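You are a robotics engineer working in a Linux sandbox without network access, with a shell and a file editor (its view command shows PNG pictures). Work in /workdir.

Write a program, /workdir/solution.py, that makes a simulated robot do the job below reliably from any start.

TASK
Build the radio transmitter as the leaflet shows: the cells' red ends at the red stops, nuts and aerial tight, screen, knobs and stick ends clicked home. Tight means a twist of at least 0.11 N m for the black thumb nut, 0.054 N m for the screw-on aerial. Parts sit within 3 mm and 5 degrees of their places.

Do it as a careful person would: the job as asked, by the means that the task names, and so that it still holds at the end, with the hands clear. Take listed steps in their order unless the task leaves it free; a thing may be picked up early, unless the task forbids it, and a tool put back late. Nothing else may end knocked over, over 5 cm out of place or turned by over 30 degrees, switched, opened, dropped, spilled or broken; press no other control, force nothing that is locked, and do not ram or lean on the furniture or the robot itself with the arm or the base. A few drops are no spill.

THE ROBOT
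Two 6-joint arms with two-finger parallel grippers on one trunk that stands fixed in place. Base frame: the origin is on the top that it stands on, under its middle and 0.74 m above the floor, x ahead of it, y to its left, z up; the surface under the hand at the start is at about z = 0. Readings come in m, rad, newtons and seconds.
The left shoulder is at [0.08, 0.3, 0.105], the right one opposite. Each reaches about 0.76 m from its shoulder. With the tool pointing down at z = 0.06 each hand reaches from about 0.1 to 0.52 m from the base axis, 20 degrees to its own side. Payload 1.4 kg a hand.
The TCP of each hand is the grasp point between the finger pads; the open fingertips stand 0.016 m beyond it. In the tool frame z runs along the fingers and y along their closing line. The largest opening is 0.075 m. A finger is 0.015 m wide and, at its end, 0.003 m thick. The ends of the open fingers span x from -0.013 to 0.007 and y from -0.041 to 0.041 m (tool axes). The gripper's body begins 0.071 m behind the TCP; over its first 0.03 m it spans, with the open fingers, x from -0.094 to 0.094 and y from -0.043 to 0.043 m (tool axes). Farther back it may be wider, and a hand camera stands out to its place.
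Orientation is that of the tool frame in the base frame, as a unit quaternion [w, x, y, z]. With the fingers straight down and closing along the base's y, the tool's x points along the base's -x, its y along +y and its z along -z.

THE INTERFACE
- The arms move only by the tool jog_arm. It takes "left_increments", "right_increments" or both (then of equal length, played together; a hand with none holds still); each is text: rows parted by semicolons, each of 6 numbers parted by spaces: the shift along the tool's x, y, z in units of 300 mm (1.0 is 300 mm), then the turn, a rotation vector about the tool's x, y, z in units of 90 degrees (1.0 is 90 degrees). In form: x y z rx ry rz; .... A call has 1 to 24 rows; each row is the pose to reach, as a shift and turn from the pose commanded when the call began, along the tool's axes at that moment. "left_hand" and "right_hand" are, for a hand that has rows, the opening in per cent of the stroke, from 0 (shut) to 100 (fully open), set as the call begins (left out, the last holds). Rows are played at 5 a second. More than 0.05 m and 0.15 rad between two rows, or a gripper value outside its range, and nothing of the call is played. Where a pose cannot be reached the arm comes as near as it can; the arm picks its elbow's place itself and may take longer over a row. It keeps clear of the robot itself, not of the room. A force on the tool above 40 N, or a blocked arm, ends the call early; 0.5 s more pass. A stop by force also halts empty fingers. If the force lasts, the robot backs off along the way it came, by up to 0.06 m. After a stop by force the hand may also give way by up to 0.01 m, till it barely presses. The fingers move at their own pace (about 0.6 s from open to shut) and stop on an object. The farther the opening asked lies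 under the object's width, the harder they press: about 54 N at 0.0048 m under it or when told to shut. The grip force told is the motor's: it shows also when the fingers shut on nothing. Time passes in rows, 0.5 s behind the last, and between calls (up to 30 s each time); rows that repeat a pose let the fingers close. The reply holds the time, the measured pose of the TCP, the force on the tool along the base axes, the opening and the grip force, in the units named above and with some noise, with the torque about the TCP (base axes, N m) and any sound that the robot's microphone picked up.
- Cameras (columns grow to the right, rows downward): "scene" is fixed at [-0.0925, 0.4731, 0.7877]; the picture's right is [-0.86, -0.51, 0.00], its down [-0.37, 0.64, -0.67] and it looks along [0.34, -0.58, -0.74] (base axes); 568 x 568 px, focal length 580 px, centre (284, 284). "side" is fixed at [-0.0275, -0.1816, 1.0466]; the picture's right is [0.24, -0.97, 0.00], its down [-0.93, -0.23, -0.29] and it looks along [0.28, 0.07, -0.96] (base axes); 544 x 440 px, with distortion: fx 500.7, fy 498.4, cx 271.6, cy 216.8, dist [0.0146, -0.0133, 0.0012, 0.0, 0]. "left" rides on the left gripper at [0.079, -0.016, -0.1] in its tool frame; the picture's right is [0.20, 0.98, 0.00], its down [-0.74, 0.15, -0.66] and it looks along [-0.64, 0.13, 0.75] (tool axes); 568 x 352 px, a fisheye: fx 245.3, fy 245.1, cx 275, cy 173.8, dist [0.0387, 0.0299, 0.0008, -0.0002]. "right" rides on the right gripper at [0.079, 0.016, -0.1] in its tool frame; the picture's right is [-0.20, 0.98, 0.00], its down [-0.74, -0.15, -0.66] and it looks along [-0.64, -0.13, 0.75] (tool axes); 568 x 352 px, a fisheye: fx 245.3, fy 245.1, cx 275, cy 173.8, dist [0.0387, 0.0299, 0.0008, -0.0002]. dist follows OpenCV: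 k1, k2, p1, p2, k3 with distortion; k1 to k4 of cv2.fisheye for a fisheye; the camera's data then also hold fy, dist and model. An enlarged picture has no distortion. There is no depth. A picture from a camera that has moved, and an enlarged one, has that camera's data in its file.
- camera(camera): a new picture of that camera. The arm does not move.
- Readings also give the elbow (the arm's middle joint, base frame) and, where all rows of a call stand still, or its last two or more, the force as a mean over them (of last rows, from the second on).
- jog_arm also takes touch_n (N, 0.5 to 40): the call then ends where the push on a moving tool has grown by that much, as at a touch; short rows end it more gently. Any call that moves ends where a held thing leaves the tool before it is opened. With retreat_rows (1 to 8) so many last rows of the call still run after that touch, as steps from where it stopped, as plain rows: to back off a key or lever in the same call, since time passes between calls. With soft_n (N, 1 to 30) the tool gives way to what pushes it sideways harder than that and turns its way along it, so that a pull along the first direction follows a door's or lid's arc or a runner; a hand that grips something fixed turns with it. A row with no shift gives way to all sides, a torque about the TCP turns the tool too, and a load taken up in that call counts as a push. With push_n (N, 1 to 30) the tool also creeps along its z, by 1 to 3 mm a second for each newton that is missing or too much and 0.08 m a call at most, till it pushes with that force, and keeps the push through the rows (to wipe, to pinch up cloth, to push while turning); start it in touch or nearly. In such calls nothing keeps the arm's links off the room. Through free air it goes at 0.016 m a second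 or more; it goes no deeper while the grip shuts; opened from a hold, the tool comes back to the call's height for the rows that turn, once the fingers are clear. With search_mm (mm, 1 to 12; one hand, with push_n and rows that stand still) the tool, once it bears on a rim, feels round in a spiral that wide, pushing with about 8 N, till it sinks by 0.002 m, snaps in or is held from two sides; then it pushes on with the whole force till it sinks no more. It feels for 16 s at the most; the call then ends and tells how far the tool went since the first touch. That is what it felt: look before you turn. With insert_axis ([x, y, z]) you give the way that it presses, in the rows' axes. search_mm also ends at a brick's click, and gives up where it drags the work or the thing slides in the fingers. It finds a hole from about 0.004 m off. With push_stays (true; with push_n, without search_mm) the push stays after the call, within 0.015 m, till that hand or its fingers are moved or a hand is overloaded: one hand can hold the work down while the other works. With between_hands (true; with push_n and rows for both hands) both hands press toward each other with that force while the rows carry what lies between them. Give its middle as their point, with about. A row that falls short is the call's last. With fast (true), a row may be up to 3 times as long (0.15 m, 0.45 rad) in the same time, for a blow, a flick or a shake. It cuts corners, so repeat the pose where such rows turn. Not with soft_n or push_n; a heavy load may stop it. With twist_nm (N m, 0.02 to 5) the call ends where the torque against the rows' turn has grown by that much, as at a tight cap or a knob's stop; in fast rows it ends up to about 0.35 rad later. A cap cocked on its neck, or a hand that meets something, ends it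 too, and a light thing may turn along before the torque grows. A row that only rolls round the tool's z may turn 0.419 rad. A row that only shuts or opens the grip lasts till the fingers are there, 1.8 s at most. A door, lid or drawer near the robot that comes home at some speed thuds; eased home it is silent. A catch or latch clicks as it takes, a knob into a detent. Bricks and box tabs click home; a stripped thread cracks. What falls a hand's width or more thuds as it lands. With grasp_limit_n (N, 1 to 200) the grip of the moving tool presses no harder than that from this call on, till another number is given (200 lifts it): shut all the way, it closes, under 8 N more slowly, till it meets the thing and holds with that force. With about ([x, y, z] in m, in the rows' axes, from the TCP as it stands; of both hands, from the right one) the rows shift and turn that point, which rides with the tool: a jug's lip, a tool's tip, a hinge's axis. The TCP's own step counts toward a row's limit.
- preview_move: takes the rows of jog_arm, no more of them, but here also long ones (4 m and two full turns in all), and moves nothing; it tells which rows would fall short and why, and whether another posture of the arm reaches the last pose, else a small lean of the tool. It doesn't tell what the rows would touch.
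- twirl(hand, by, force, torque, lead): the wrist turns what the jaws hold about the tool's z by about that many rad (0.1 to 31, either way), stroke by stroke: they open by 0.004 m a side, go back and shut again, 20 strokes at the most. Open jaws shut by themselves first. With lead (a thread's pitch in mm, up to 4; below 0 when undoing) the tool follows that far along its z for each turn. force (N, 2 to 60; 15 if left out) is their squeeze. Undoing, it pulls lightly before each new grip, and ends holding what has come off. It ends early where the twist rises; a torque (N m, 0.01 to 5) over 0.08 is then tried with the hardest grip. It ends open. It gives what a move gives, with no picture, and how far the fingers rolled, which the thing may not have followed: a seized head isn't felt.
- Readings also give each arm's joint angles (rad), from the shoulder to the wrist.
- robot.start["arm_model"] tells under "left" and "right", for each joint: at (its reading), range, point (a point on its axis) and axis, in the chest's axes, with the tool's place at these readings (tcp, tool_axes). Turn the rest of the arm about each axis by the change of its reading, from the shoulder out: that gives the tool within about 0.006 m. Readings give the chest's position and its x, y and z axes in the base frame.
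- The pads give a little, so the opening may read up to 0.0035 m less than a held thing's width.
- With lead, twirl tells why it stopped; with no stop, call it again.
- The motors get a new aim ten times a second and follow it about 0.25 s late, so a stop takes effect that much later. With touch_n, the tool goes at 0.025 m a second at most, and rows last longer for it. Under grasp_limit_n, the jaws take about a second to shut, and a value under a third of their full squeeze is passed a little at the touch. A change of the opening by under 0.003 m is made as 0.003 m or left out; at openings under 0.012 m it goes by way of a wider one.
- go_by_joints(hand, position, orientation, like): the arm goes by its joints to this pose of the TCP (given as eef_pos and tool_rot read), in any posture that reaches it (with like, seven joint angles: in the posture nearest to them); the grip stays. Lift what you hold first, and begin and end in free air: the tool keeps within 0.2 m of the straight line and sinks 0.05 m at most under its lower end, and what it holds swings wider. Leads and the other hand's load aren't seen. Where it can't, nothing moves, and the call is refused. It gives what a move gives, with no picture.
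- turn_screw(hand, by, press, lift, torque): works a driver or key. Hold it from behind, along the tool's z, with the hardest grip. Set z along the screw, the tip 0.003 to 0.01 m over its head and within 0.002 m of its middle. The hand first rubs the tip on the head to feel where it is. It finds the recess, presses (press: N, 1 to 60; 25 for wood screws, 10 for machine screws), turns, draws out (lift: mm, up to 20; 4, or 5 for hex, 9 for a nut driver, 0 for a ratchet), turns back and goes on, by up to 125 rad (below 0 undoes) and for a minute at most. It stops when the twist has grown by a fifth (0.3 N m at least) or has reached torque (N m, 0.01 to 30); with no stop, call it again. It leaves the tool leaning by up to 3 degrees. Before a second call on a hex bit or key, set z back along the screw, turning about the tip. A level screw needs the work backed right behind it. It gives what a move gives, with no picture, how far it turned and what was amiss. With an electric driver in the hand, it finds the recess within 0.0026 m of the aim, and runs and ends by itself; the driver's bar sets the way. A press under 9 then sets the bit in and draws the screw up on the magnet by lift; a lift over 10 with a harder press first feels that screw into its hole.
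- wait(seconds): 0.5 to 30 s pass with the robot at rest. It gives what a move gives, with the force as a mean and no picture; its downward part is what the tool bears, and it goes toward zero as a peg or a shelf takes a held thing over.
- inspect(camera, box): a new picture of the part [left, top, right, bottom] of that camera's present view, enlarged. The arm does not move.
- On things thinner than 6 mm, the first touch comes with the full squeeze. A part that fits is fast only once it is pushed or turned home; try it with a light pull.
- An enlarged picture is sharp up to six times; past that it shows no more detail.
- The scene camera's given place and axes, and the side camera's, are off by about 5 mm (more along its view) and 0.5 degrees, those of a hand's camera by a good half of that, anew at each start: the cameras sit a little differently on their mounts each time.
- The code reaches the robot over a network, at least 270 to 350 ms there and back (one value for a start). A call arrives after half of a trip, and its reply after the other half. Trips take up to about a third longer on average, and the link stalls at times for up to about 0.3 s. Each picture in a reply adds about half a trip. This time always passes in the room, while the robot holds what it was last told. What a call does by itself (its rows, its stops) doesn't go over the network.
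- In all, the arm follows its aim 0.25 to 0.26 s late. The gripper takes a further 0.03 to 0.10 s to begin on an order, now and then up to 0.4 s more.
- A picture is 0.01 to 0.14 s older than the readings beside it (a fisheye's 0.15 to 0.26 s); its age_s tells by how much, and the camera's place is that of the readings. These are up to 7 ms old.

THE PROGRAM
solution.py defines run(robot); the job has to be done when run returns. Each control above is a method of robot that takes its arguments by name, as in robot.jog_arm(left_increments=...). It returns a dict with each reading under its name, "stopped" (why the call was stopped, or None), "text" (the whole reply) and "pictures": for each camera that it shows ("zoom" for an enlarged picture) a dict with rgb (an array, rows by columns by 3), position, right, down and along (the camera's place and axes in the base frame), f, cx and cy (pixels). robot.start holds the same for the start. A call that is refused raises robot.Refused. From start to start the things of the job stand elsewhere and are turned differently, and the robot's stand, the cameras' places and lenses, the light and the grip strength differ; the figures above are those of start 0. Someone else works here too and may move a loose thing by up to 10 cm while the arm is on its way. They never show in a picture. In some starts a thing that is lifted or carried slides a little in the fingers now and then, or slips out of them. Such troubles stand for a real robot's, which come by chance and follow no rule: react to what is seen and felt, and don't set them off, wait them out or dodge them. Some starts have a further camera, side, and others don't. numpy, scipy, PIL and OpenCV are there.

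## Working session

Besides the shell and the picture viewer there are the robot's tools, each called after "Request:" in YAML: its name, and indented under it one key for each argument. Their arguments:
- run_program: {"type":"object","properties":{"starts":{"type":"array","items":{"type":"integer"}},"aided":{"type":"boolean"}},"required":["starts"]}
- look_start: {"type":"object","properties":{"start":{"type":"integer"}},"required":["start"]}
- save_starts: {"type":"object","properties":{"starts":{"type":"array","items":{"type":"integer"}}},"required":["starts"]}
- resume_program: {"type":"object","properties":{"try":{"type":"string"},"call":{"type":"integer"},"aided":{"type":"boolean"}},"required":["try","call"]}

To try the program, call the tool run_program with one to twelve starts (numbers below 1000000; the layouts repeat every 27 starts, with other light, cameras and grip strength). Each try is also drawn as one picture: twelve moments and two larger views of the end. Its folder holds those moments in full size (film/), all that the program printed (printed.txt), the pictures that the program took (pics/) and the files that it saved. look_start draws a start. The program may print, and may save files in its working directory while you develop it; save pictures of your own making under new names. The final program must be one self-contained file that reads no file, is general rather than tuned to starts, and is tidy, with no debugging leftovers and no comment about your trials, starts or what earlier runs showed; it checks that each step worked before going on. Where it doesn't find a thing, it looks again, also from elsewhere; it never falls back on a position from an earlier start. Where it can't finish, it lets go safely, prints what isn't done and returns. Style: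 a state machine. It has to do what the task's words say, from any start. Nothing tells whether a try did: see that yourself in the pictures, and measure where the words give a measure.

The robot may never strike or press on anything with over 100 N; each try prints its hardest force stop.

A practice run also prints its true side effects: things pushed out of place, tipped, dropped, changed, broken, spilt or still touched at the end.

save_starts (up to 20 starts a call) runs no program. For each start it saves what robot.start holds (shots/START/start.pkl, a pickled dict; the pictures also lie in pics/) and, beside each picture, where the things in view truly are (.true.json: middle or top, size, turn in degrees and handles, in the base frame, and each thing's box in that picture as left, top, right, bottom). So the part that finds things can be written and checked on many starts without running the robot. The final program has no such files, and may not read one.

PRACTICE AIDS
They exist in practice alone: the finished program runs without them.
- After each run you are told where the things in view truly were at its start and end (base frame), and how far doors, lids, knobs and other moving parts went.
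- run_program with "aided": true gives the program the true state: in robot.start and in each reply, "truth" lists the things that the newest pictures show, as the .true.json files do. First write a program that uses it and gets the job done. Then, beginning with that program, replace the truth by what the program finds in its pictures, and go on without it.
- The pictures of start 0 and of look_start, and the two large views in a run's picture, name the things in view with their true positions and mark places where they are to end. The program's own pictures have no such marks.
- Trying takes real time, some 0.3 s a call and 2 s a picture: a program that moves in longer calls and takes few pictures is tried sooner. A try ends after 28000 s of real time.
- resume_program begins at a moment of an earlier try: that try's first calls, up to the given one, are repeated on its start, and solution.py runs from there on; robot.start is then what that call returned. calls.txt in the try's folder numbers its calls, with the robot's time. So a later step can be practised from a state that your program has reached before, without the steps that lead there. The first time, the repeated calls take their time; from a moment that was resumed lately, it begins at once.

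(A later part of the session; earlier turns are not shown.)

```bash
cd /workdir; cat src/i_look.py; sed -n 1,75p src/d_vision.py
```

```text
# ---------------------------------------------------------------- measuring things with the hands' cameras

FINGER_RIMS = Shape([finger_outline(-1), finger_outline(1), block(-44, 0, -82, -68, 76, 90, "dark", lines=False)], 0.4)
FIRM = 0.42


def looking_postures():
    """Joint angles, spread by chance, that hold the tool over the table and pointing more or less down."""
    joints = np.random.default_rng(0).uniform([-1.9, -0.55, 0.6, -0.3, -0.9, -1.95], [1.9, 1.1, 2.6, 1.43, 0.9, 1.95], (120000, 6))
    tools = np.vstack([chain(rows)[6] for rows in np.split(joints, 12)])
    return joints[(tools[:, 2, 2] < -0.35) & (np.abs(tools[:, 2, 3] - 0.09) < 0.12)]


POSTURES = looking_postures()
POSTURE_TOOLS, POSTURE_ARMS = chain(POSTURES)[6], chain(POSTURES)[1, :, :3] @ [0, 0, 0.08, 1]


def spread_of(shifts, turns, axes=None):
    """The covariance of a pose from spreads in mm and degrees along the axes of a pose."""
    turn = np.eye(6) if axes is None else both_axes(axes)
    return turn @ np.diag(np.r_[np.array(shifts) * MM, np.array(turns) * DEG] ** 2) @ turn.T


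def levered(lever):
    """The matrix that takes a step of a pose to a point that lies a lever from its origin."""
    move = np.eye(6)
    move[:3, 3:] = np.cross(lever, np.eye(3))
    return move


def resting_spread(kind, pose, shift, swing):
    """The covariance of a thing that rests on the table, or on the tray if it is a cell."""
    height, tilt = (3, 8) if kind is CELL else (0.3, 0.15) if abs(pose[2, 2]) > 0.9 else (0.7, 2.5)
    return spread_of([shift / MM, shift / MM, height], [tilt, tilt, swing / DEG])


def trim_camera(hand):
    """Finds where the camera sits on the hand from the open fingers, and tells whether they showed well."""
    picture = hand.picture(carry(hand.pose, FINGER_RIMS.points[FINGER_RIMS.points[:, 2] > -0.012] * [1, 1.3, 1]))
    tones_of(picture)
    picture.pose = hand.arm.mount
    starts = [slide(picture, FINGER_RIMS, frame(None, depth * MM * picture.pose[:3, 2]), 40)[0] for depth in (0, -3, 3, -6, 6, -9, 9)]
    fit = max((Fit(picture, FINGER_RIMS, start, spread_of([3, 3, 3], [0.3, 0.3, 0.4]), reaches=(8, 6, 4, 2, 2)) for start in starts),
              key=lambda fit: fit.score)
    if fit.score > 0.7:
        hand.arm.mount = inverse(fit.pose) @ hand.arm.mount
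    return fit.score > 0.7


def swung(pose, point, angle):
    """The pose turned about the upright through a point of its own."""
    pivot = carry(pose, point)
    return frame(rot_z(angle), pivot) @ shifted(pose, -pivot)


def by_grooves(picture, pose):
    """The pose of a lying stick end, turned end for end if its grooves show on the half that should be smooth."""
    angles = heading(carry(inverse(pose), picture.pose[:3, 3])) + np.linspace(-0.9, 0.9, 25)
    arcs = np.array([np.c_[6.4 * np.cos(angles), 6.4 * np.sin(angles), 0 * angles + z] for z in (3, 5, 7, 14, 16, 18)]) * MM
    tones = picture.sample(picture.tones, picture.project(carry(pose, arcs))).mean(2)
    smooth, grooved = np.abs(np.diff(tones, 2)).reshape(2, -1).mean(1)
    return pose if grooved > smooth else swung(pose, STICK_END.shape.middle, np.pi)


def brought(pose, covariance, point, eye, target):
    """The likeliest pose near this one whose point lies on the line of sight to a target."""
    across = np.eye(3) - np.outer(*[unit(target - eye)] * 2)
    rates = across @ levered(pose[:3, :3] @ point)[:3]
    gain = covariance @ rates.T @ np.linalg.inv(rates @ covariance @ rates.T + 1e-12 * np.eye(3))
    return nudged(pose, gain @ across @ (eye - carry(pose, point)))


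def matches(picture, shape, poses, covariance, screens, keep=2):
    """The fits of a shape from the most promising of the poses, where it is expected to be about at the first."""
    eye = picture.pose[:3, 3]
    reach = 3 * picture.focal[0] / norm(carry(poses[0], shape.middle) - eye) * np.linalg.eigvalsh(covariance[:3, :3])[-1] ** 0.5

    def slid(pose, pixels):
        start, worth = slide(picture, shape, pose, int(np.clip(pixels, 6, 110)), screens)
        return worth, brought(pose, covariance + spread_of([0.5] * 3, [0] * 3), shape.middle, eye, carry(start, shape.middle))

    starts = [slid(pose, reach) for pose in poses]
    if reach > 80:
        starts = [slid(start, 30) for _, start in starts]
    starts = [start for _, start in sorted(starts, key=lambda pair: -pair[0])[:keep]]
    fits = [Fit(picture, shape, start, covariance, screens, (12, 8, 5, 3, 2) if reach > 30 else (6, 4, 2)) for start in starts]
    return fits + [Fit(picture, shape, poses[0], covariance, screens, (8, 5, 3, 2))] if reach < 30 else fits


def match(*arguments):
    return max(matches(*arguments), key=lambda fit: fit.score)


class Sight:
    """Measures the things on the table and in the hands, and keeps the arms calibrated by what it sees."""

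    def __init__(self, body, things):
        self.body, self.things = body, things
        self.calibration = Calibration([hand.arm for hand in body.hands])

    def screens(self, picture, thing):
        """What may hide a part of the thing."""
        others = [other for other in self.things if other.pose is not thing.pose and norm(other.middle - thing.middle) < 0.2]
        hand = picture.hand
        held = [(hand.load.shape.solids, picture.tool @ hand.in_hand)] if hand.load else []
        return picture.fingers + held + [(other.shape.solids, other.pose) for other in others]

    def sway(self, hand, joints, point):
        """The covariance that the doubt about the place of a hand's camera, or of a fixed one, adds to a pose at that point."""
        return 4 * self.calibration.doubt_at(hand.arm, joints, point) if hand else spread_of([8] * 3, [0.5] * 3)

    def locate(self, picture, thing):
        """Moves the thing to where the picture shows it, and gives the fit; None if it doesn't show."""
        kind, pose, upright = thing.kind, thing.rested, abs(thing.pose[2, 2]) > 0.7
        swing = min(thing.doubt / (0.6 * kind.size), 0.35)
        covariance = resting_spread(kind, pose, thing.doubt, swing) + self.sway(picture.hand, picture.joints, pose[:3, 3])
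        step = 5 * MM / kind.size
        yaws = sorted(np.arange(-int(2 * swing / step), int(2 * swing / step) + 1) * step, key=abs)
        poses = [swung(pose, thing.shape.middle, yaw) for yaw in (yaws if kind.turns or not upright else [0])]
        screens = self.screens(picture, thing)
        fit = match(picture, thing.shape, poses, covariance, screens)
        if fit.score < 0.7 and covariance[2, 2] > (5 * MM) ** 2:
            steps = np.random.default_rng(0).multivariate_normal(np.zeros(6), covariance / 2, 40)
            fit = match(picture, thing.shape, [fit.pose] + [nudged(pose, step) for step in steps], covariance, screens, 8)
        if kind is STICK_END and not upright:
            fit = Fit(picture, thing.shape, by_grooves(picture, fit.pose), covariance, screens, (6, 4, 2, 2))
        if fit.score < FIRM or kind in (BACK, FACE) and (fit.score < 0.5 or fit.count < 60):
            return None
        on_table = pose[2, 3] < 3 * MM and abs(fit.pose[2, 3]) < 8 * MM + 3 * covariance[2, 2] ** 0.5
        thing.pose, thing.doubt = fit.pose, 1.5 * MM
        if kind in (BACK, FACE) and on_table and fit.score > 0.6:
            self.learn(picture, thing, fit)
        return fit

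    def refine(self, picture, thing, shifts, turns):
        """The fit of a part that sits in the work with little play, given in mm and degrees."""
        return Fit(picture, thing.shape, thing.pose, spread_of(shifts, turns), self.screens(picture, thing), (8, 5, 3, 2))

    def learn(self, picture, thing, fit):
        if thing.spot is None:
            thing.spot = self.calibration.new_spot(fit.pose)
        ray = unit(fit.pose[:3, 3] - picture.pose[:3, 3])
        covariance = np.linalg.inv(fit.weight + 1e-3 * np.eye(6)) / 2 + spread_of([0.2] * 3, [0.06] * 3)
        covariance[:3, :3] += np.outer(ray, ray) * (0.2 * MM) ** 2
        axes, seen = both_axes(picture.pose), inverse(picture.pose) @ fit.pose
        self.calibration.add(picture.hand.arm, picture.joints, picture.play, thing.spot, seen, axes.T @ covariance @ axes)
        self.calibration.solve(4)
        self.renew(picture)
        thing.pose = picture.pose @ seen

    @staticmethod
    def renew(picture):
        """Gives a picture the pose that the present calibration tells."""
        arm = picture.hand.arm
        tool = arm.links(picture.joints, picture.play)[6, 0]
        picture.fingers = [(solids, tool @ inverse(picture.tool) @ place) for solids, place in picture.fingers]
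        picture.tool, picture.pose = tool, tool @ arm.camera()

    def weigh_load(self, picture):
        """Measures how the load sits between the fingers, and tells whether it is still there."""
        hand, tool = picture.hand, picture.tool
        expected, shape = tool @ hand.anchor, hand.load.shape
        pivot = tool @ frame(None, [0, 0, 12 * MM])
        lever = levered(expected[:3, 3] - pivot[:3, 3])
        ray = tool[:3, :3] @ unit((carry(hand.anchor, shape.middle) - hand.arm.camera()[:3, 3]) * [1, 0, 1])
        snug = lever @ spread_of([0.8, 0.3, 0.5], [0.7, 1.5, 0.7], tool) @ lever.T
        snug[:3, :3] += np.outer(ray, ray) * (1.2 * MM) ** 2
        fits = {depth: Fit(picture, shape, shifted(expected, depth * MM * ray), snug, picture.fingers, (6, 4, 2, 2)) for depth in (0, -2.5, 2.5)}
        fit = fits[max(fits, key=lambda depth: fits[depth].score - 0.003 * depth ** 2)]
        miss = gap(fit.pose, expected)
        if fit.score < 0.62 or miss @ np.linalg.solve(snug, miss) > 16:
            loose = lever @ spread_of([2.5, 0.3, 4], [1, 12, 1], tool) @ lever.T
            poses = [pivot @ frame(rot_y(swing * DEG)) @ inverse(pivot) @ expected for swing in (0, -6, 6, -13, 13, -22, 22)]
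            best = max((match(picture, shape, [shifted(pose, depth * MM * ray) for pose in poses], loose, picture.fingers, 3)
                        for depth in (0, -4, 4, -8, 8)), key=lambda other: other.score)
            if best.score > max(fit.score + 0.05, FIRM):
                fit, hand.anchor = best, inverse(tool) @ best.pose
        if fit.score < 0.8 * FIRM:
            return False
        hand.in_hand = inverse(tool) @ fit.pose
        return True

    def views(self, hand, planner, point, span, distance, margin=0.02):
        """Clear postures in which the hand's camera shows the span round a point from about that distance, and their costs."""
        cameras = POSTURE_TOOLS @ hand.arm.camera()
        eyes = cameras[:, :3, 3] + hand.foot
        costs = 4 * np.abs(np.log(norm(eyes - point) / distance)) + 3 * np.abs(unit(eyes - point)[:, 2] - 0.93)
        near = np.flatnonzero(costs < 2)
        targets = point + np.vstack([circle(0, 0, 0, 2 * span / MM, 10), circle(0, 0, 0, span / MM, 6), np.zeros((3, 3))])
        rays = targets - eyes[near, None]
        hand.lens.pose = hand.eye
        free = np.ones(hand.lens.size[::-1], np.uint8)
        for solids, place in hand.fingers():
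            blot(hand.lens, free, solids, place, 3, 0)
        free[int(0.8 * len(free)):] = 0
        hand.lens.pose = np.eye(4)
        pixels = hand.lens.project(rays @ cameras[near, :3, :3])
        u, v = np.moveaxis(np.clip(pixels, 0, hand.lens.size - 1).astype(int), 2, 0)
        shown = hand.lens.holds(pixels, 8) & (free[v, u] > 0)
        for bone in (hand.foot * [1, 1, 0.4], hand.foot, POSTURE_ARMS[near] + hand.foot):
            shown &= norm(np.cross(unit(rays), (bone - eyes[near])[:, None])) > 0.055
        costs = costs[near] + 5 * (1 - shown.mean(1)) + 0.1 * np.abs(POSTURES[near] - hand.joints).sum(1)
        best = np.argsort(costs)[:120]
        best = best[planner.leeway(hand, POSTURES[near[best]], hand.opening, margin) >= 0] if len(best) else best
        return POSTURES[near[best]], costs[best]

    def gain(self, hand, joints, point):
        """How much a sighting of the point from there would tell about the arm."""
        doubt = self.calibration.doubt_at(hand.arm, joints, point)
        return np.linalg.slogdet(np.eye(6) + np.linalg.solve(spread_of([0.4] * 3, [0.12] * 3), doubt))[1]

# ---------------------------------------------------------------- pictures and edge fitting

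class Picture:
    """A picture with its lens; pose is the camera's place in the base frame."""

    def __init__(self, data):
        self.rgb = np.asarray(data["rgb"])
        axes = Rotation.from_matrix(np.array([data["right"], data["down"], data["along"]]).T).as_matrix()
        self.pose = frame(axes, data["position"])
        self.focal = np.array([data["f"], data.get("fy") or data["f"]], float)
        self.centre = np.array([data["cx"], data["cy"]], float) - 0.5
        self.size = np.array(self.rgb.shape[1::-1])
        self.model = data.get("model")
        self.dist = data.get("dist")
        self.tones = cv2.GaussianBlur(np.log(self.rgb.astype(np.float32) + 25), (0, 0), 1.0)

    def bend(self, angle):
        """The distance from the centre, in focal lengths, of a ray at that angle from the axis."""
        if self.model == "fisheye":
            return angle * (1 + sum(k * angle ** (2 * i + 2) for i, k in enumerate(self.dist)))
        slope = np.tan(np.minimum(angle, 1.5))
        if self.dist is None:
            return slope
        square = np.minimum(slope, 1.2) ** 2
        return slope * (1 + self.dist[0] * square + self.dist[1] * square ** 2)

    def project(self, points):
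        seen = (points - self.pose[:3, 3]) @ self.pose[:3, :3]
        across = np.maximum(norm(seen[..., :2]), 1e-9)
        spread = self.bend(np.minimum(np.arctan2(across, seen[..., 2]), 1.6)) / across
        return seen[..., :2] * spread[..., None] * self.focal + self.centre

    def rays(self, pixels):
        flat = (np.asarray(pixels, float) - self.centre) / self.focal
        spread = np.maximum(norm(flat), 1e-9)
        angles = np.linspace(0, 1.45, 1500)
        angle = np.interp(spread, self.bend(angles), angles)
        seen = np.concatenate([flat * (np.sin(angle) / spread)[..., None], np.cos(angle)[..., None]], -1)
        return seen @ self.pose[:3, :3].T

    def on_level(self, pixels, height):
        rays = self.rays(pixels)
        return self.pose[:3, 3] + rays * ((height - self.pose[2, 3]) / np.minimum(rays[..., 2:], -0.05))

    def holds(self, pixels, margin=2):
        return np.all((pixels >= margin) & (pixels <= self.size - 1 - margin), -1)

    @staticmethod
    def sample(image, pixels):
        grid = pixels.reshape(-1, pixels.shape[-2], 2).astype(np.float32)
        found = cv2.remap(image, grid, None, cv2.INTER_LINEAR, borderMode=cv2.BORDER_REPLICATE)
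        return found.reshape(pixels.shape[:-1] + image.shape[2:])


class Outline:
    """The edge points of a shape that should show in a picture, given what stands in front of it."""

    def __init__(self, picture, shape, pose, screens=(), most=700):
        self.picture = picture
        eye = picture.pose[:3, 3]
        shown = shape.visible(carry(inverse(pose), eye))
        shown = shown[picture.holds(picture.project(carry(pose, shape.points[shown])), 4)]
        for solids, place in screens:
            local = inverse(place)
            shown = shown[~hidden(solids, carry(local @ pose, shape.points[shown]), carry(local, eye))]
        sight = unit(carry(inverse(pose), eye) - shape.points[shown])
        shown = shown[np.abs((sight * shape.tangents[shown]).sum(1)) < 0.96]
        if len(shown) > most:
            shown = shown[np.linspace(0, len(shown) - 1, most).astype(int)]
        self.numbers, self.points, self.tangents = shown, shape.points[shown], shape.tangents[shown]

    def drawn(self, pose):
        """The pixels of the points and the normals of their edges."""
        pixels = self.picture.project(carry(pose, self.points))
```

```bash
cd /workdir; cat src/z_dev.py; cat tools/plan.py; cat tools/ed.py
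```

```text
# ================================================================ development only
import os, pickle, time, traceback
SC = np.array([1e3, 1e3, 1e3, 57.3, 57.3, 57.3])
np.set_printoptions(precision=2, suppress=True, linewidth=200)
DEV = dict(n=0, t0=time.time(), log=open('log.txt', 'w'), job=None, calls=0, pics=[])
def note(*a):
    j = DEV['job']
    print('%4d %6.1f' % (DEV['calls'], j.body.reply['time_s'] if j else 0), *[round(x, 3) if isinstance(x, float) else x for x in a], file=DEV['log'], flush=True)
def _wrap(owner, name):
    def deco(f):
        old = owner[name] if isinstance(owner, dict) else getattr(owner, name)
        new = lambda *a, **k: f(old, *a, **k)
        new.__name__ = name
        owner.__setitem__(name, new) if isinstance(owner, dict) else setattr(owner, name, new)
    return deco
@_wrap(Body, 'call')
def _(old, self, control, **k):
    DEV['calls'] += 1
    try: r = old(self, control, **k)
    except Exception as e:
        note('REFUSED', control, str(e)[:200]); raise
    h = k.get('hand') or ('left' if 'left_increments' in k else 'right')
    extra = {a: b for a, b in k.items() if 'increments' not in a}
    if r['stopped'] or 'out of reach' in r['text'] or 'heard' in r['text'] or extra.get(h + '_hand') == 0 and 'twist_nm' not in extra:
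        txt = ' | '.join(l for l in r['text'].split('\n') if not l.startswith(('left', 'right', 'chest', 'time_s', 'truth', 'stops so far')))
        note('  ', control, h, extra, 'F', r[h + '_force'], 'T', r[h + '_torque'][2], 'op', r[h + '_opening'], r[h + '_grip_force'], 'STOP' if r['stopped'] else '', txt[:420])
    return r
@_wrap(Hand, 'glide')
def _(old, self, pose, *a, **k):
    d = gap(pose, self.pose); r = old(self, pose, *a, **k); note('   glide', (d * SC)[:3], 'left', gap(pose, self.pose) * SC); return r
@_wrap(Hand, 'take_aim')
def _(old, self):
    if self.aim is None: note('   take_aim', self.name, 'sag', np.degrees(self.sag))
    return old(self)
@_wrap(Hand, 'travel')
def _(old, self, way, *a, **k):
    r = old(self, way, *a, **k); note('   travel', self.name, len(way), 'q', self.joints, 'left', gap(self.arm.links(way[-1], self.play)[6, 0], self.pose) * SC); return r
def _flush():
    p = DEV.get('pic')
    if p is not None:
        os.makedirs('fits', exist_ok=True)
        im = (255 * (p.rgb / 255.) ** .75).astype(np.uint8); rec = []
        for (shape, fit), col in zip(p.drawn.values(), ((0, 255, 0), (255, 0, 255), (255, 255, 0), (0, 255, 255)) * 20):
            rec.append((shape.name, fit.pose, fit.score, fit.picture_pose))
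            if hasattr(fit, 'outline'):
                keep = p.pose; p.pose = fit.picture_pose
                for u, v in np.clip(np.rint(fit.outline.drawn(fit.pose)[0]), 0, p.size - 1).astype(int): im[v, u] = col
                p.pose = keep
        cv2.imwrite('fits/%03d.jpg' % p.number, im[..., ::-1], [1, 92])
        pickle.dump(dict(data=p.data, hand=p.hand.name, joints=p.joints, play=p.play, pose=p.pose, tool=p.tool, opening=p.opening, fits=rec, state=p.state, truth=p.truth, mount=p.hand.arm.mount, errors=p.hand.arm.errors), open('fits/%03d.pkl' % p.number, 'wb'))
    DEV['pic'] = None
@_wrap(Picture, '__init__')
def _(old, self, data):
    old(self, data); self.data = data; self.drawn = {}
@_wrap(Hand, 'picture')
def _(old, self, *a, **k):
    _flush(); DEV['calls'] += 1; DEV['n'] += 1
    p = DEV['pic'] = old(self, *a, **k); p.number = DEV['n']; p.opening = self.opening; p.state = DEV.get('state'); p.truth = DEV.get('truth'); return p
@_wrap(Body, 'overview')
def _(old, self, *a):
    DEV['calls'] += 1; return old(self, *a)
@_wrap(Fit, '__init__')
def _(old, self, picture, shape, *a, **k):
    old(self, picture, shape, *a, **k); self.picture_pose = picture.pose
    if id(shape) not in picture.drawn or picture.drawn[id(shape)][1].score < self.score: picture.drawn[id(shape)] = shape, self
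Shape.name = '?'
for _k in list(globals().values()):
    if isinstance(_k, Kind): _k.shape.name = _k.name
@_wrap(globals(), 'trim_camera')
def _(old, hand):
    m = hand.arm.mount; r = old(hand); note('trim', hand.name, DEV['pic'].drawn[id(FINGER_RIMS)][1].score, gap(hand.arm.mount, m) * SC); return r
@_wrap(Sight, 'locate')
def _(old, self, picture, thing, *a, **k):
    b = thing.pose; r = old(self, picture, thing, *a, **k); f = picture.drawn[id(thing.shape)][1]; r_ = r; r = bool(r)
    note(' pic', picture.number, 'locate', thing.kind.name, r, f.score, f.count, 'moved', gap(thing.pose, b) * SC, 'z %.1f tilt %.2f' % (thing.pose[2, 3] * 1e3, np.degrees(np.arccos(min(thing.pose[2, 2], 1))))); return r_
@_wrap(Sight, 'weigh_load')
def _(old, self, picture, *a, **k):
    h = picture.hand; b = h.anchor; r = old(self, picture, *a, **k)
    note(' pic', picture.number, 'load', h.load.kind.name, r, picture.drawn[id(h.load.shape)][1].score, 'off', gap(h.in_hand, b) * SC, 'SLID' if h.anchor is not b else ''); return r
@_wrap(Planner, 'transfer')
def _(old, self, thing, goals, *a, **k):
    t = time.process_time(); r = old(self, thing, goals, *a, **k)
    note('plan', thing.kind.name, thing.middle, len(goals), '%.1fs' % (time.process_time() - t), r[0] and [(s.hand.name, s.grip.lean, 'rough' * s.grip.rough, round(s.grip.width * 1e3), round(s.opening * 1e3), round(float(s.cost), 2), s.part[:3, 3]) for s in r]); return r
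@_wrap(globals(), 'find')
def _(old, pictures, kind, known, chart, sway, least, *a):
    t = time.process_time(); r = old(pictures, kind, known, chart, sway, .5, *a)
    note('find', kind.name, len(pictures), '%.1fs' % (time.process_time() - t), *['%.2f %s z%.1f' % (w, x.middle[:2].round(3).tolist(), x.pose[2, 2]) for w, x in r[:4]]); return [x for x in r if x[0] > least]
@_wrap(globals(), 'merit')
def _(old, *a):
    r = old(*a)
    if DEV['state'][0] == 'approach': note('merit', r)
    return r
@_wrap(Job, 'sweep')
def _(old, self, *a):
    r = old(self, *a); c = self.chart; note('sweep', [p.number for p in r], 'wall', float(c.wall))
    cv2.imwrite('chart%03d.png' % DEV['n'], np.dstack([c.puzzling * 255, c.bare * 90, np.clip(c.room[::4, ::4] * 900, 0, 255)]).astype(np.uint8)[::-1, ::-1]); return r
class _Robot:
    def __init__(s, r): s.r = r
    def __getattr__(s, n):
        f = getattr(s.r, n)
        if n not in ('camera', 'inspect'): return f
        def g(**k):
            r = f(**k); DEV['truth'] = r.get('truth'); return r
        return g
for _n in 'wake calibrate survey search recover track choose reconsider approach grasp reroute put_aside set_down carry align retry insert push start_thread run_down tighten check withdraw'.split():
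    def _state(old, self, _n=_n):
        DEV['job'] = self
        if _n == 'wake' and 'first' in DEV: return DEV['first'](self)
        DEV['state'] = _n, self.steps[0].kind.name if self.steps else ''
        note('==', *DEV['state'], 'pat %.2f real %.0f cpu %.0f' % (self.patience, time.time() - DEV['t0'], time.process_time()), *(['h %.1f' % (self.height * 1e3)] if _n in ('push', 'start_thread', 'check', 'retry') else []))
        if _n == 'choose': _checkpoint(self)
        if DEV.get('stop', lambda j, s: 0)(self, _n) or os.path.exists('/workdir/stop.txt') or time.time() - DEV['t0'] > DEV.get('limit', 4500): return None
        return DEV.get(_n, old)(self)
    _wrap(Job, _n)(_state)
@_wrap(Hand, 'press')
def _(old, self, force, *a):
    r = old(self, force, *a)
    if force: note('   press', force, gap(self.pose, DEV['job'].over_seat(0)) * SC)
    return r
@_wrap(Hand, 'reaches')
def _(old, self, *a):
    r = old(self, *a); DEV['calls'] += 1
    if not r: note('   ORACLE bars', self.name, a[0][:3, 3])
    return r
@_wrap(Hand, 'stroke')
def _(old, self, path, *a, **k):
    q = self.joints[5]; r = old(self, path, *a, **k); note('   stroke', len(path), 'by %.2f' % (self.joints[5] - q), 'left', gap(self.arm.links(path[-1], self.play)[6, 0], self.pose) * SC); return r
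@_wrap(Job, 'go')
def _(old, self, hand, pose, *a):
    r = old(self, hand, pose, *a)
    if not r: note('   NOGO', hand.name, pose[:3, 3])
    return r
@_wrap(Sight, 'refine')
def _(old, self, picture, thing, *a):
    r = old(self, picture, thing, *a); note('   guide', thing.kind.name, r.score, r.count, gap(r.pose, thing.pose) * SC); return r
@_wrap(globals(), 'match')
def _(old, picture, shape, poses, *a):
    r = old(picture, shape, poses, *a)
    if DEV['state'][0] == 'check' and shape is DEV['job'].thing.shape: note('   seated?', shape.name, r.score, gap(r.pose, poses[0]) * SC)
    return r
def _checkpoint(j):
    os.makedirs('ck', exist_ok=True); cal = j.sight.calibration
    pickle.dump(dict(reading=[h.reading for h in j.body.hands], arms=[(h.arm.mount, h.arm.errors, h.play, h.lens.data) for h in j.body.hands], sightings=[cal.sightings[a] for a in cal.arms], spots=cal.spots, doubt=cal.doubt,
        things=[(t.kind.name, t.pose, t.doubt, t.spot) for t in j.things], steps=[STEPS.index(s) for s in j.steps], seated={STEPS.index(s): j.things.index(t) for s, t in j.seated.items()},
        casts=[h.cast for h in j.body.hands], chart=(np.packbits(j.chart.bare), np.packbits(j.chart.explained), j.chart.wall)), open('ck/%04d.pkl' % DEV['calls'], 'wb'))
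def _resume(j):
    ck = pickle.load(open(DEV['ck'], 'rb')); cal = j.sight.calibration; kinds = {k.name: k for k in globals().values() if isinstance(k, Kind)}
    for h, (mount, errors, play, lens), s, cast in zip(j.body.hands, ck['arms'], ck['sightings'], ck['casts']):
        h.arm.mount, h.arm.errors, h.play, h.lens = mount, errors, play, Picture(lens); cal.sightings[h.arm] = s; h.cast[:] = cast
    cal.spots, cal.doubt = ck['spots'], ck['doubt']
    for name, pose, doubt, spot in ck['things']:
        j.things.append(Thing(kinds[name], pose, doubt)); j.things[-1].spot = spot
    j.steps[:] = [STEPS[i] for i in ck['steps']]; j.seated.update({STEPS[s]: j.things[t] for s, t in ck['seated'].items()})
    c = j.chart; c.bare, c.explained = (np.unpackbits(x)[:c.x.size].reshape(c.x.shape) > 0 for x in ck['chart'][:2]); c.wall = ck['chart'][2]; c.update(j.things)
    DEV['calls'] = int(os.path.basename(DEV['ck'])[:4])
    return j.choose
if os.path.exists('/workdir/resume.txt'):
    DEV['ck'] = open('/workdir/resume.txt').read().strip(); DEV['first'] = _resume
_final = run
def run(robot):
    if 'ck' in DEV:
        for h, a in zip(('left', 'right'), pickle.load(open(DEV['ck'], 'rb'))['arms']):
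            if h not in robot.start.setdefault('pictures', {}): robot.start['pictures'][h] = robot.camera(camera=h)['pictures'][h]
    try: _final(_Robot(robot))
    except Exception:
        note(traceback.format_exc()); print(traceback.format_exc()[-600:])
    _flush(); note('end real %.0f cpu %.0f' % (time.time() - DEV['t0'], time.process_time()))
"""plan.py layout|checkpoint ... : walks through the steps with the planner alone"""
import sys,os,pickle,time,types
sys.path.insert(0,'/tmp');sys.path.insert(0,'/workdir/tools')
from core import *
from layouts import truth
np.set_printoptions(precision=2,suppress=True,linewidth=200)
NAMED={k.name:k for k in list(globals().values()) if isinstance(k,Kind)}
def make(arg):
    n=int(arg) if arg.isdigit() else int(arg.split('start')[1].split('/')[0])%27
    j=Job(types.SimpleNamespace(start=pickle.load(open(f'/workdir/shots/{n}/start.pkl','rb'))));c=j.chart
    for h in j.body.hands: h.joints=np.array([.1*h.side,-.1,1.6,1.4,0,0])
    if not arg.isdigit():
        ck=pickle.load(open(arg,'rb'))
        for h,a in zip(j.body.hands,ck['arms']): h.arm.mount,h.arm.errors=a[:2]
        j.things+=[Thing(NAMED[a],b,d) for a,b,d,_ in ck['things']];j.steps[:]=[STEPS[i] for i in ck['steps']];j.seated.update({STEPS[s]:j.things[t] for s,t in ck['seated'].items()})
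        c.bare,c.explained=(np.unpackbits(x)[:c.x.size].reshape(c.x.shape)>0 for x in ck['chart'][:2]);c.wall=ck['chart'][2];c.update(j.things);return j
    T=j.things
    for t in truth(n):
        m=t['name'];k=[v for w,v in(('back',BACK),('face',FACE),('board',BOARD),('screen',SCREEN),('cell',CELL),('toggle',TOGGLE),('module',MODULE),('red',RED_GIMBAL),('blue',BLUE_GIMBAL),('nut',NUT),('knob',KNOB),('stick end',STICK_END)) if w in m][0]
        T.append(Thing(k,frame(rot_z(t['yaw']*DEG)@rot_y(np.pi/2),t['centre']) if k is CELL else frame(rot_z(t['yaw']*DEG),t['centre'][:2]+[0])@k.stances[k is STICK_END],.004))
    rng=np.random.default_rng(n);WALL=min([t.middle[1]-.11 for t in T]+[-.43]);FOOT=max([t.middle[0]+t.kind.size*.4+.02 for t in T if abs(t.middle[1])<.2]+[.5])
    for k in KINDS:
        while k is not TRAY and sum(t.kind is k for t in T)<k.count:
            p=rng.uniform([.1,WALL+.08],[.46,.1]);t=Thing(k,frame(rot_z(rng.uniform(0,7)),[*p,0])@k.stances[k in(STICK_END,AERIAL)],.004)
            if all(norm(t.middle-o.middle)>.03+(o.kind.size+k.size)*.45 for o in T) and .12<norm(p-[.06,-.3])<.5: T.append(t)
    c.bare=(c.y>WALL)&(c.x>-.05)&(c.x<.72)&~((c.x>FOOT)&(abs(c.y)<.17));c.update(T);return j
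def walk(j,verbose=False):
    out,hops,slow=[],0,0
    for step in list(j.steps):
        if not j.loose(step.kind): out.append('MISSING '+step.kind.name);j.steps.pop(0);continue
        j.thing=t=min(j.loose(step.kind),key=lambda t:norm(t.middle-j.back.middle));at=t.middle;trail=[]
        for hop in range(6):
            t0=time.process_time();P=j.planner(t);goals=j.goals(P);a,b=P.transfer(t,goals);slow=max(slow,time.process_time()-t0)
            if a is None: out.append('%s@%s %s here%d seat%s'%(step.kind.name,t.middle[:2],'NOWAY' if goals else 'NOSEAT',len(P.stances(t.kind,t.kind.grips,t.rested,LIFT)),j.seat[:2,3]));break
            trail.append('%s%d%s(%.1f,%.1f)'%(a.hand.name[0],a.grip.lean,'r'*a.grip.rough,a.cost,b.cost))
            if b in goals.values(): break
            t.pose=b.part;hops+=1
        else: out.append('LOOP %s %s'%(step.kind.name,trail))
        if verbose or (a and max(a.cost,b.cost)>2): out.append('%s@%s %s'%(step.kind.name,at[:2],' '.join(trail)))
        t.pose=j.seat;j.seated[j.steps.pop(0)]=t
    return 'hops %d slow %.1f'%(hops,slow),out
if __name__=='__main__':
    for arg in sys.argv[1:]:
        if arg!='-v': r=walk(make(arg),'-v' in sys.argv);print(arg.split('/')[-3:][0],r[0],*r[1],sep=' | ',flush=True)
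def sub(f,a,b,n=1):
    f='/workdir/src/'+f;s=open(f).read(); assert s.count(a)>=1,(f,a); open(f,'w').write(s.replace(a,b) if n==0 else s.replace(a,b,n))
def cut(f,a,b,new):
    """replace from marker a up to (not including) marker b; b None = end"""
    f='/workdir/src/'+f;s=open(f).read();i=s.index(a);j=len(s) if b is None else s.index(b,i+1);open(f,'w').write(s[:i]+new+s[j:])
```

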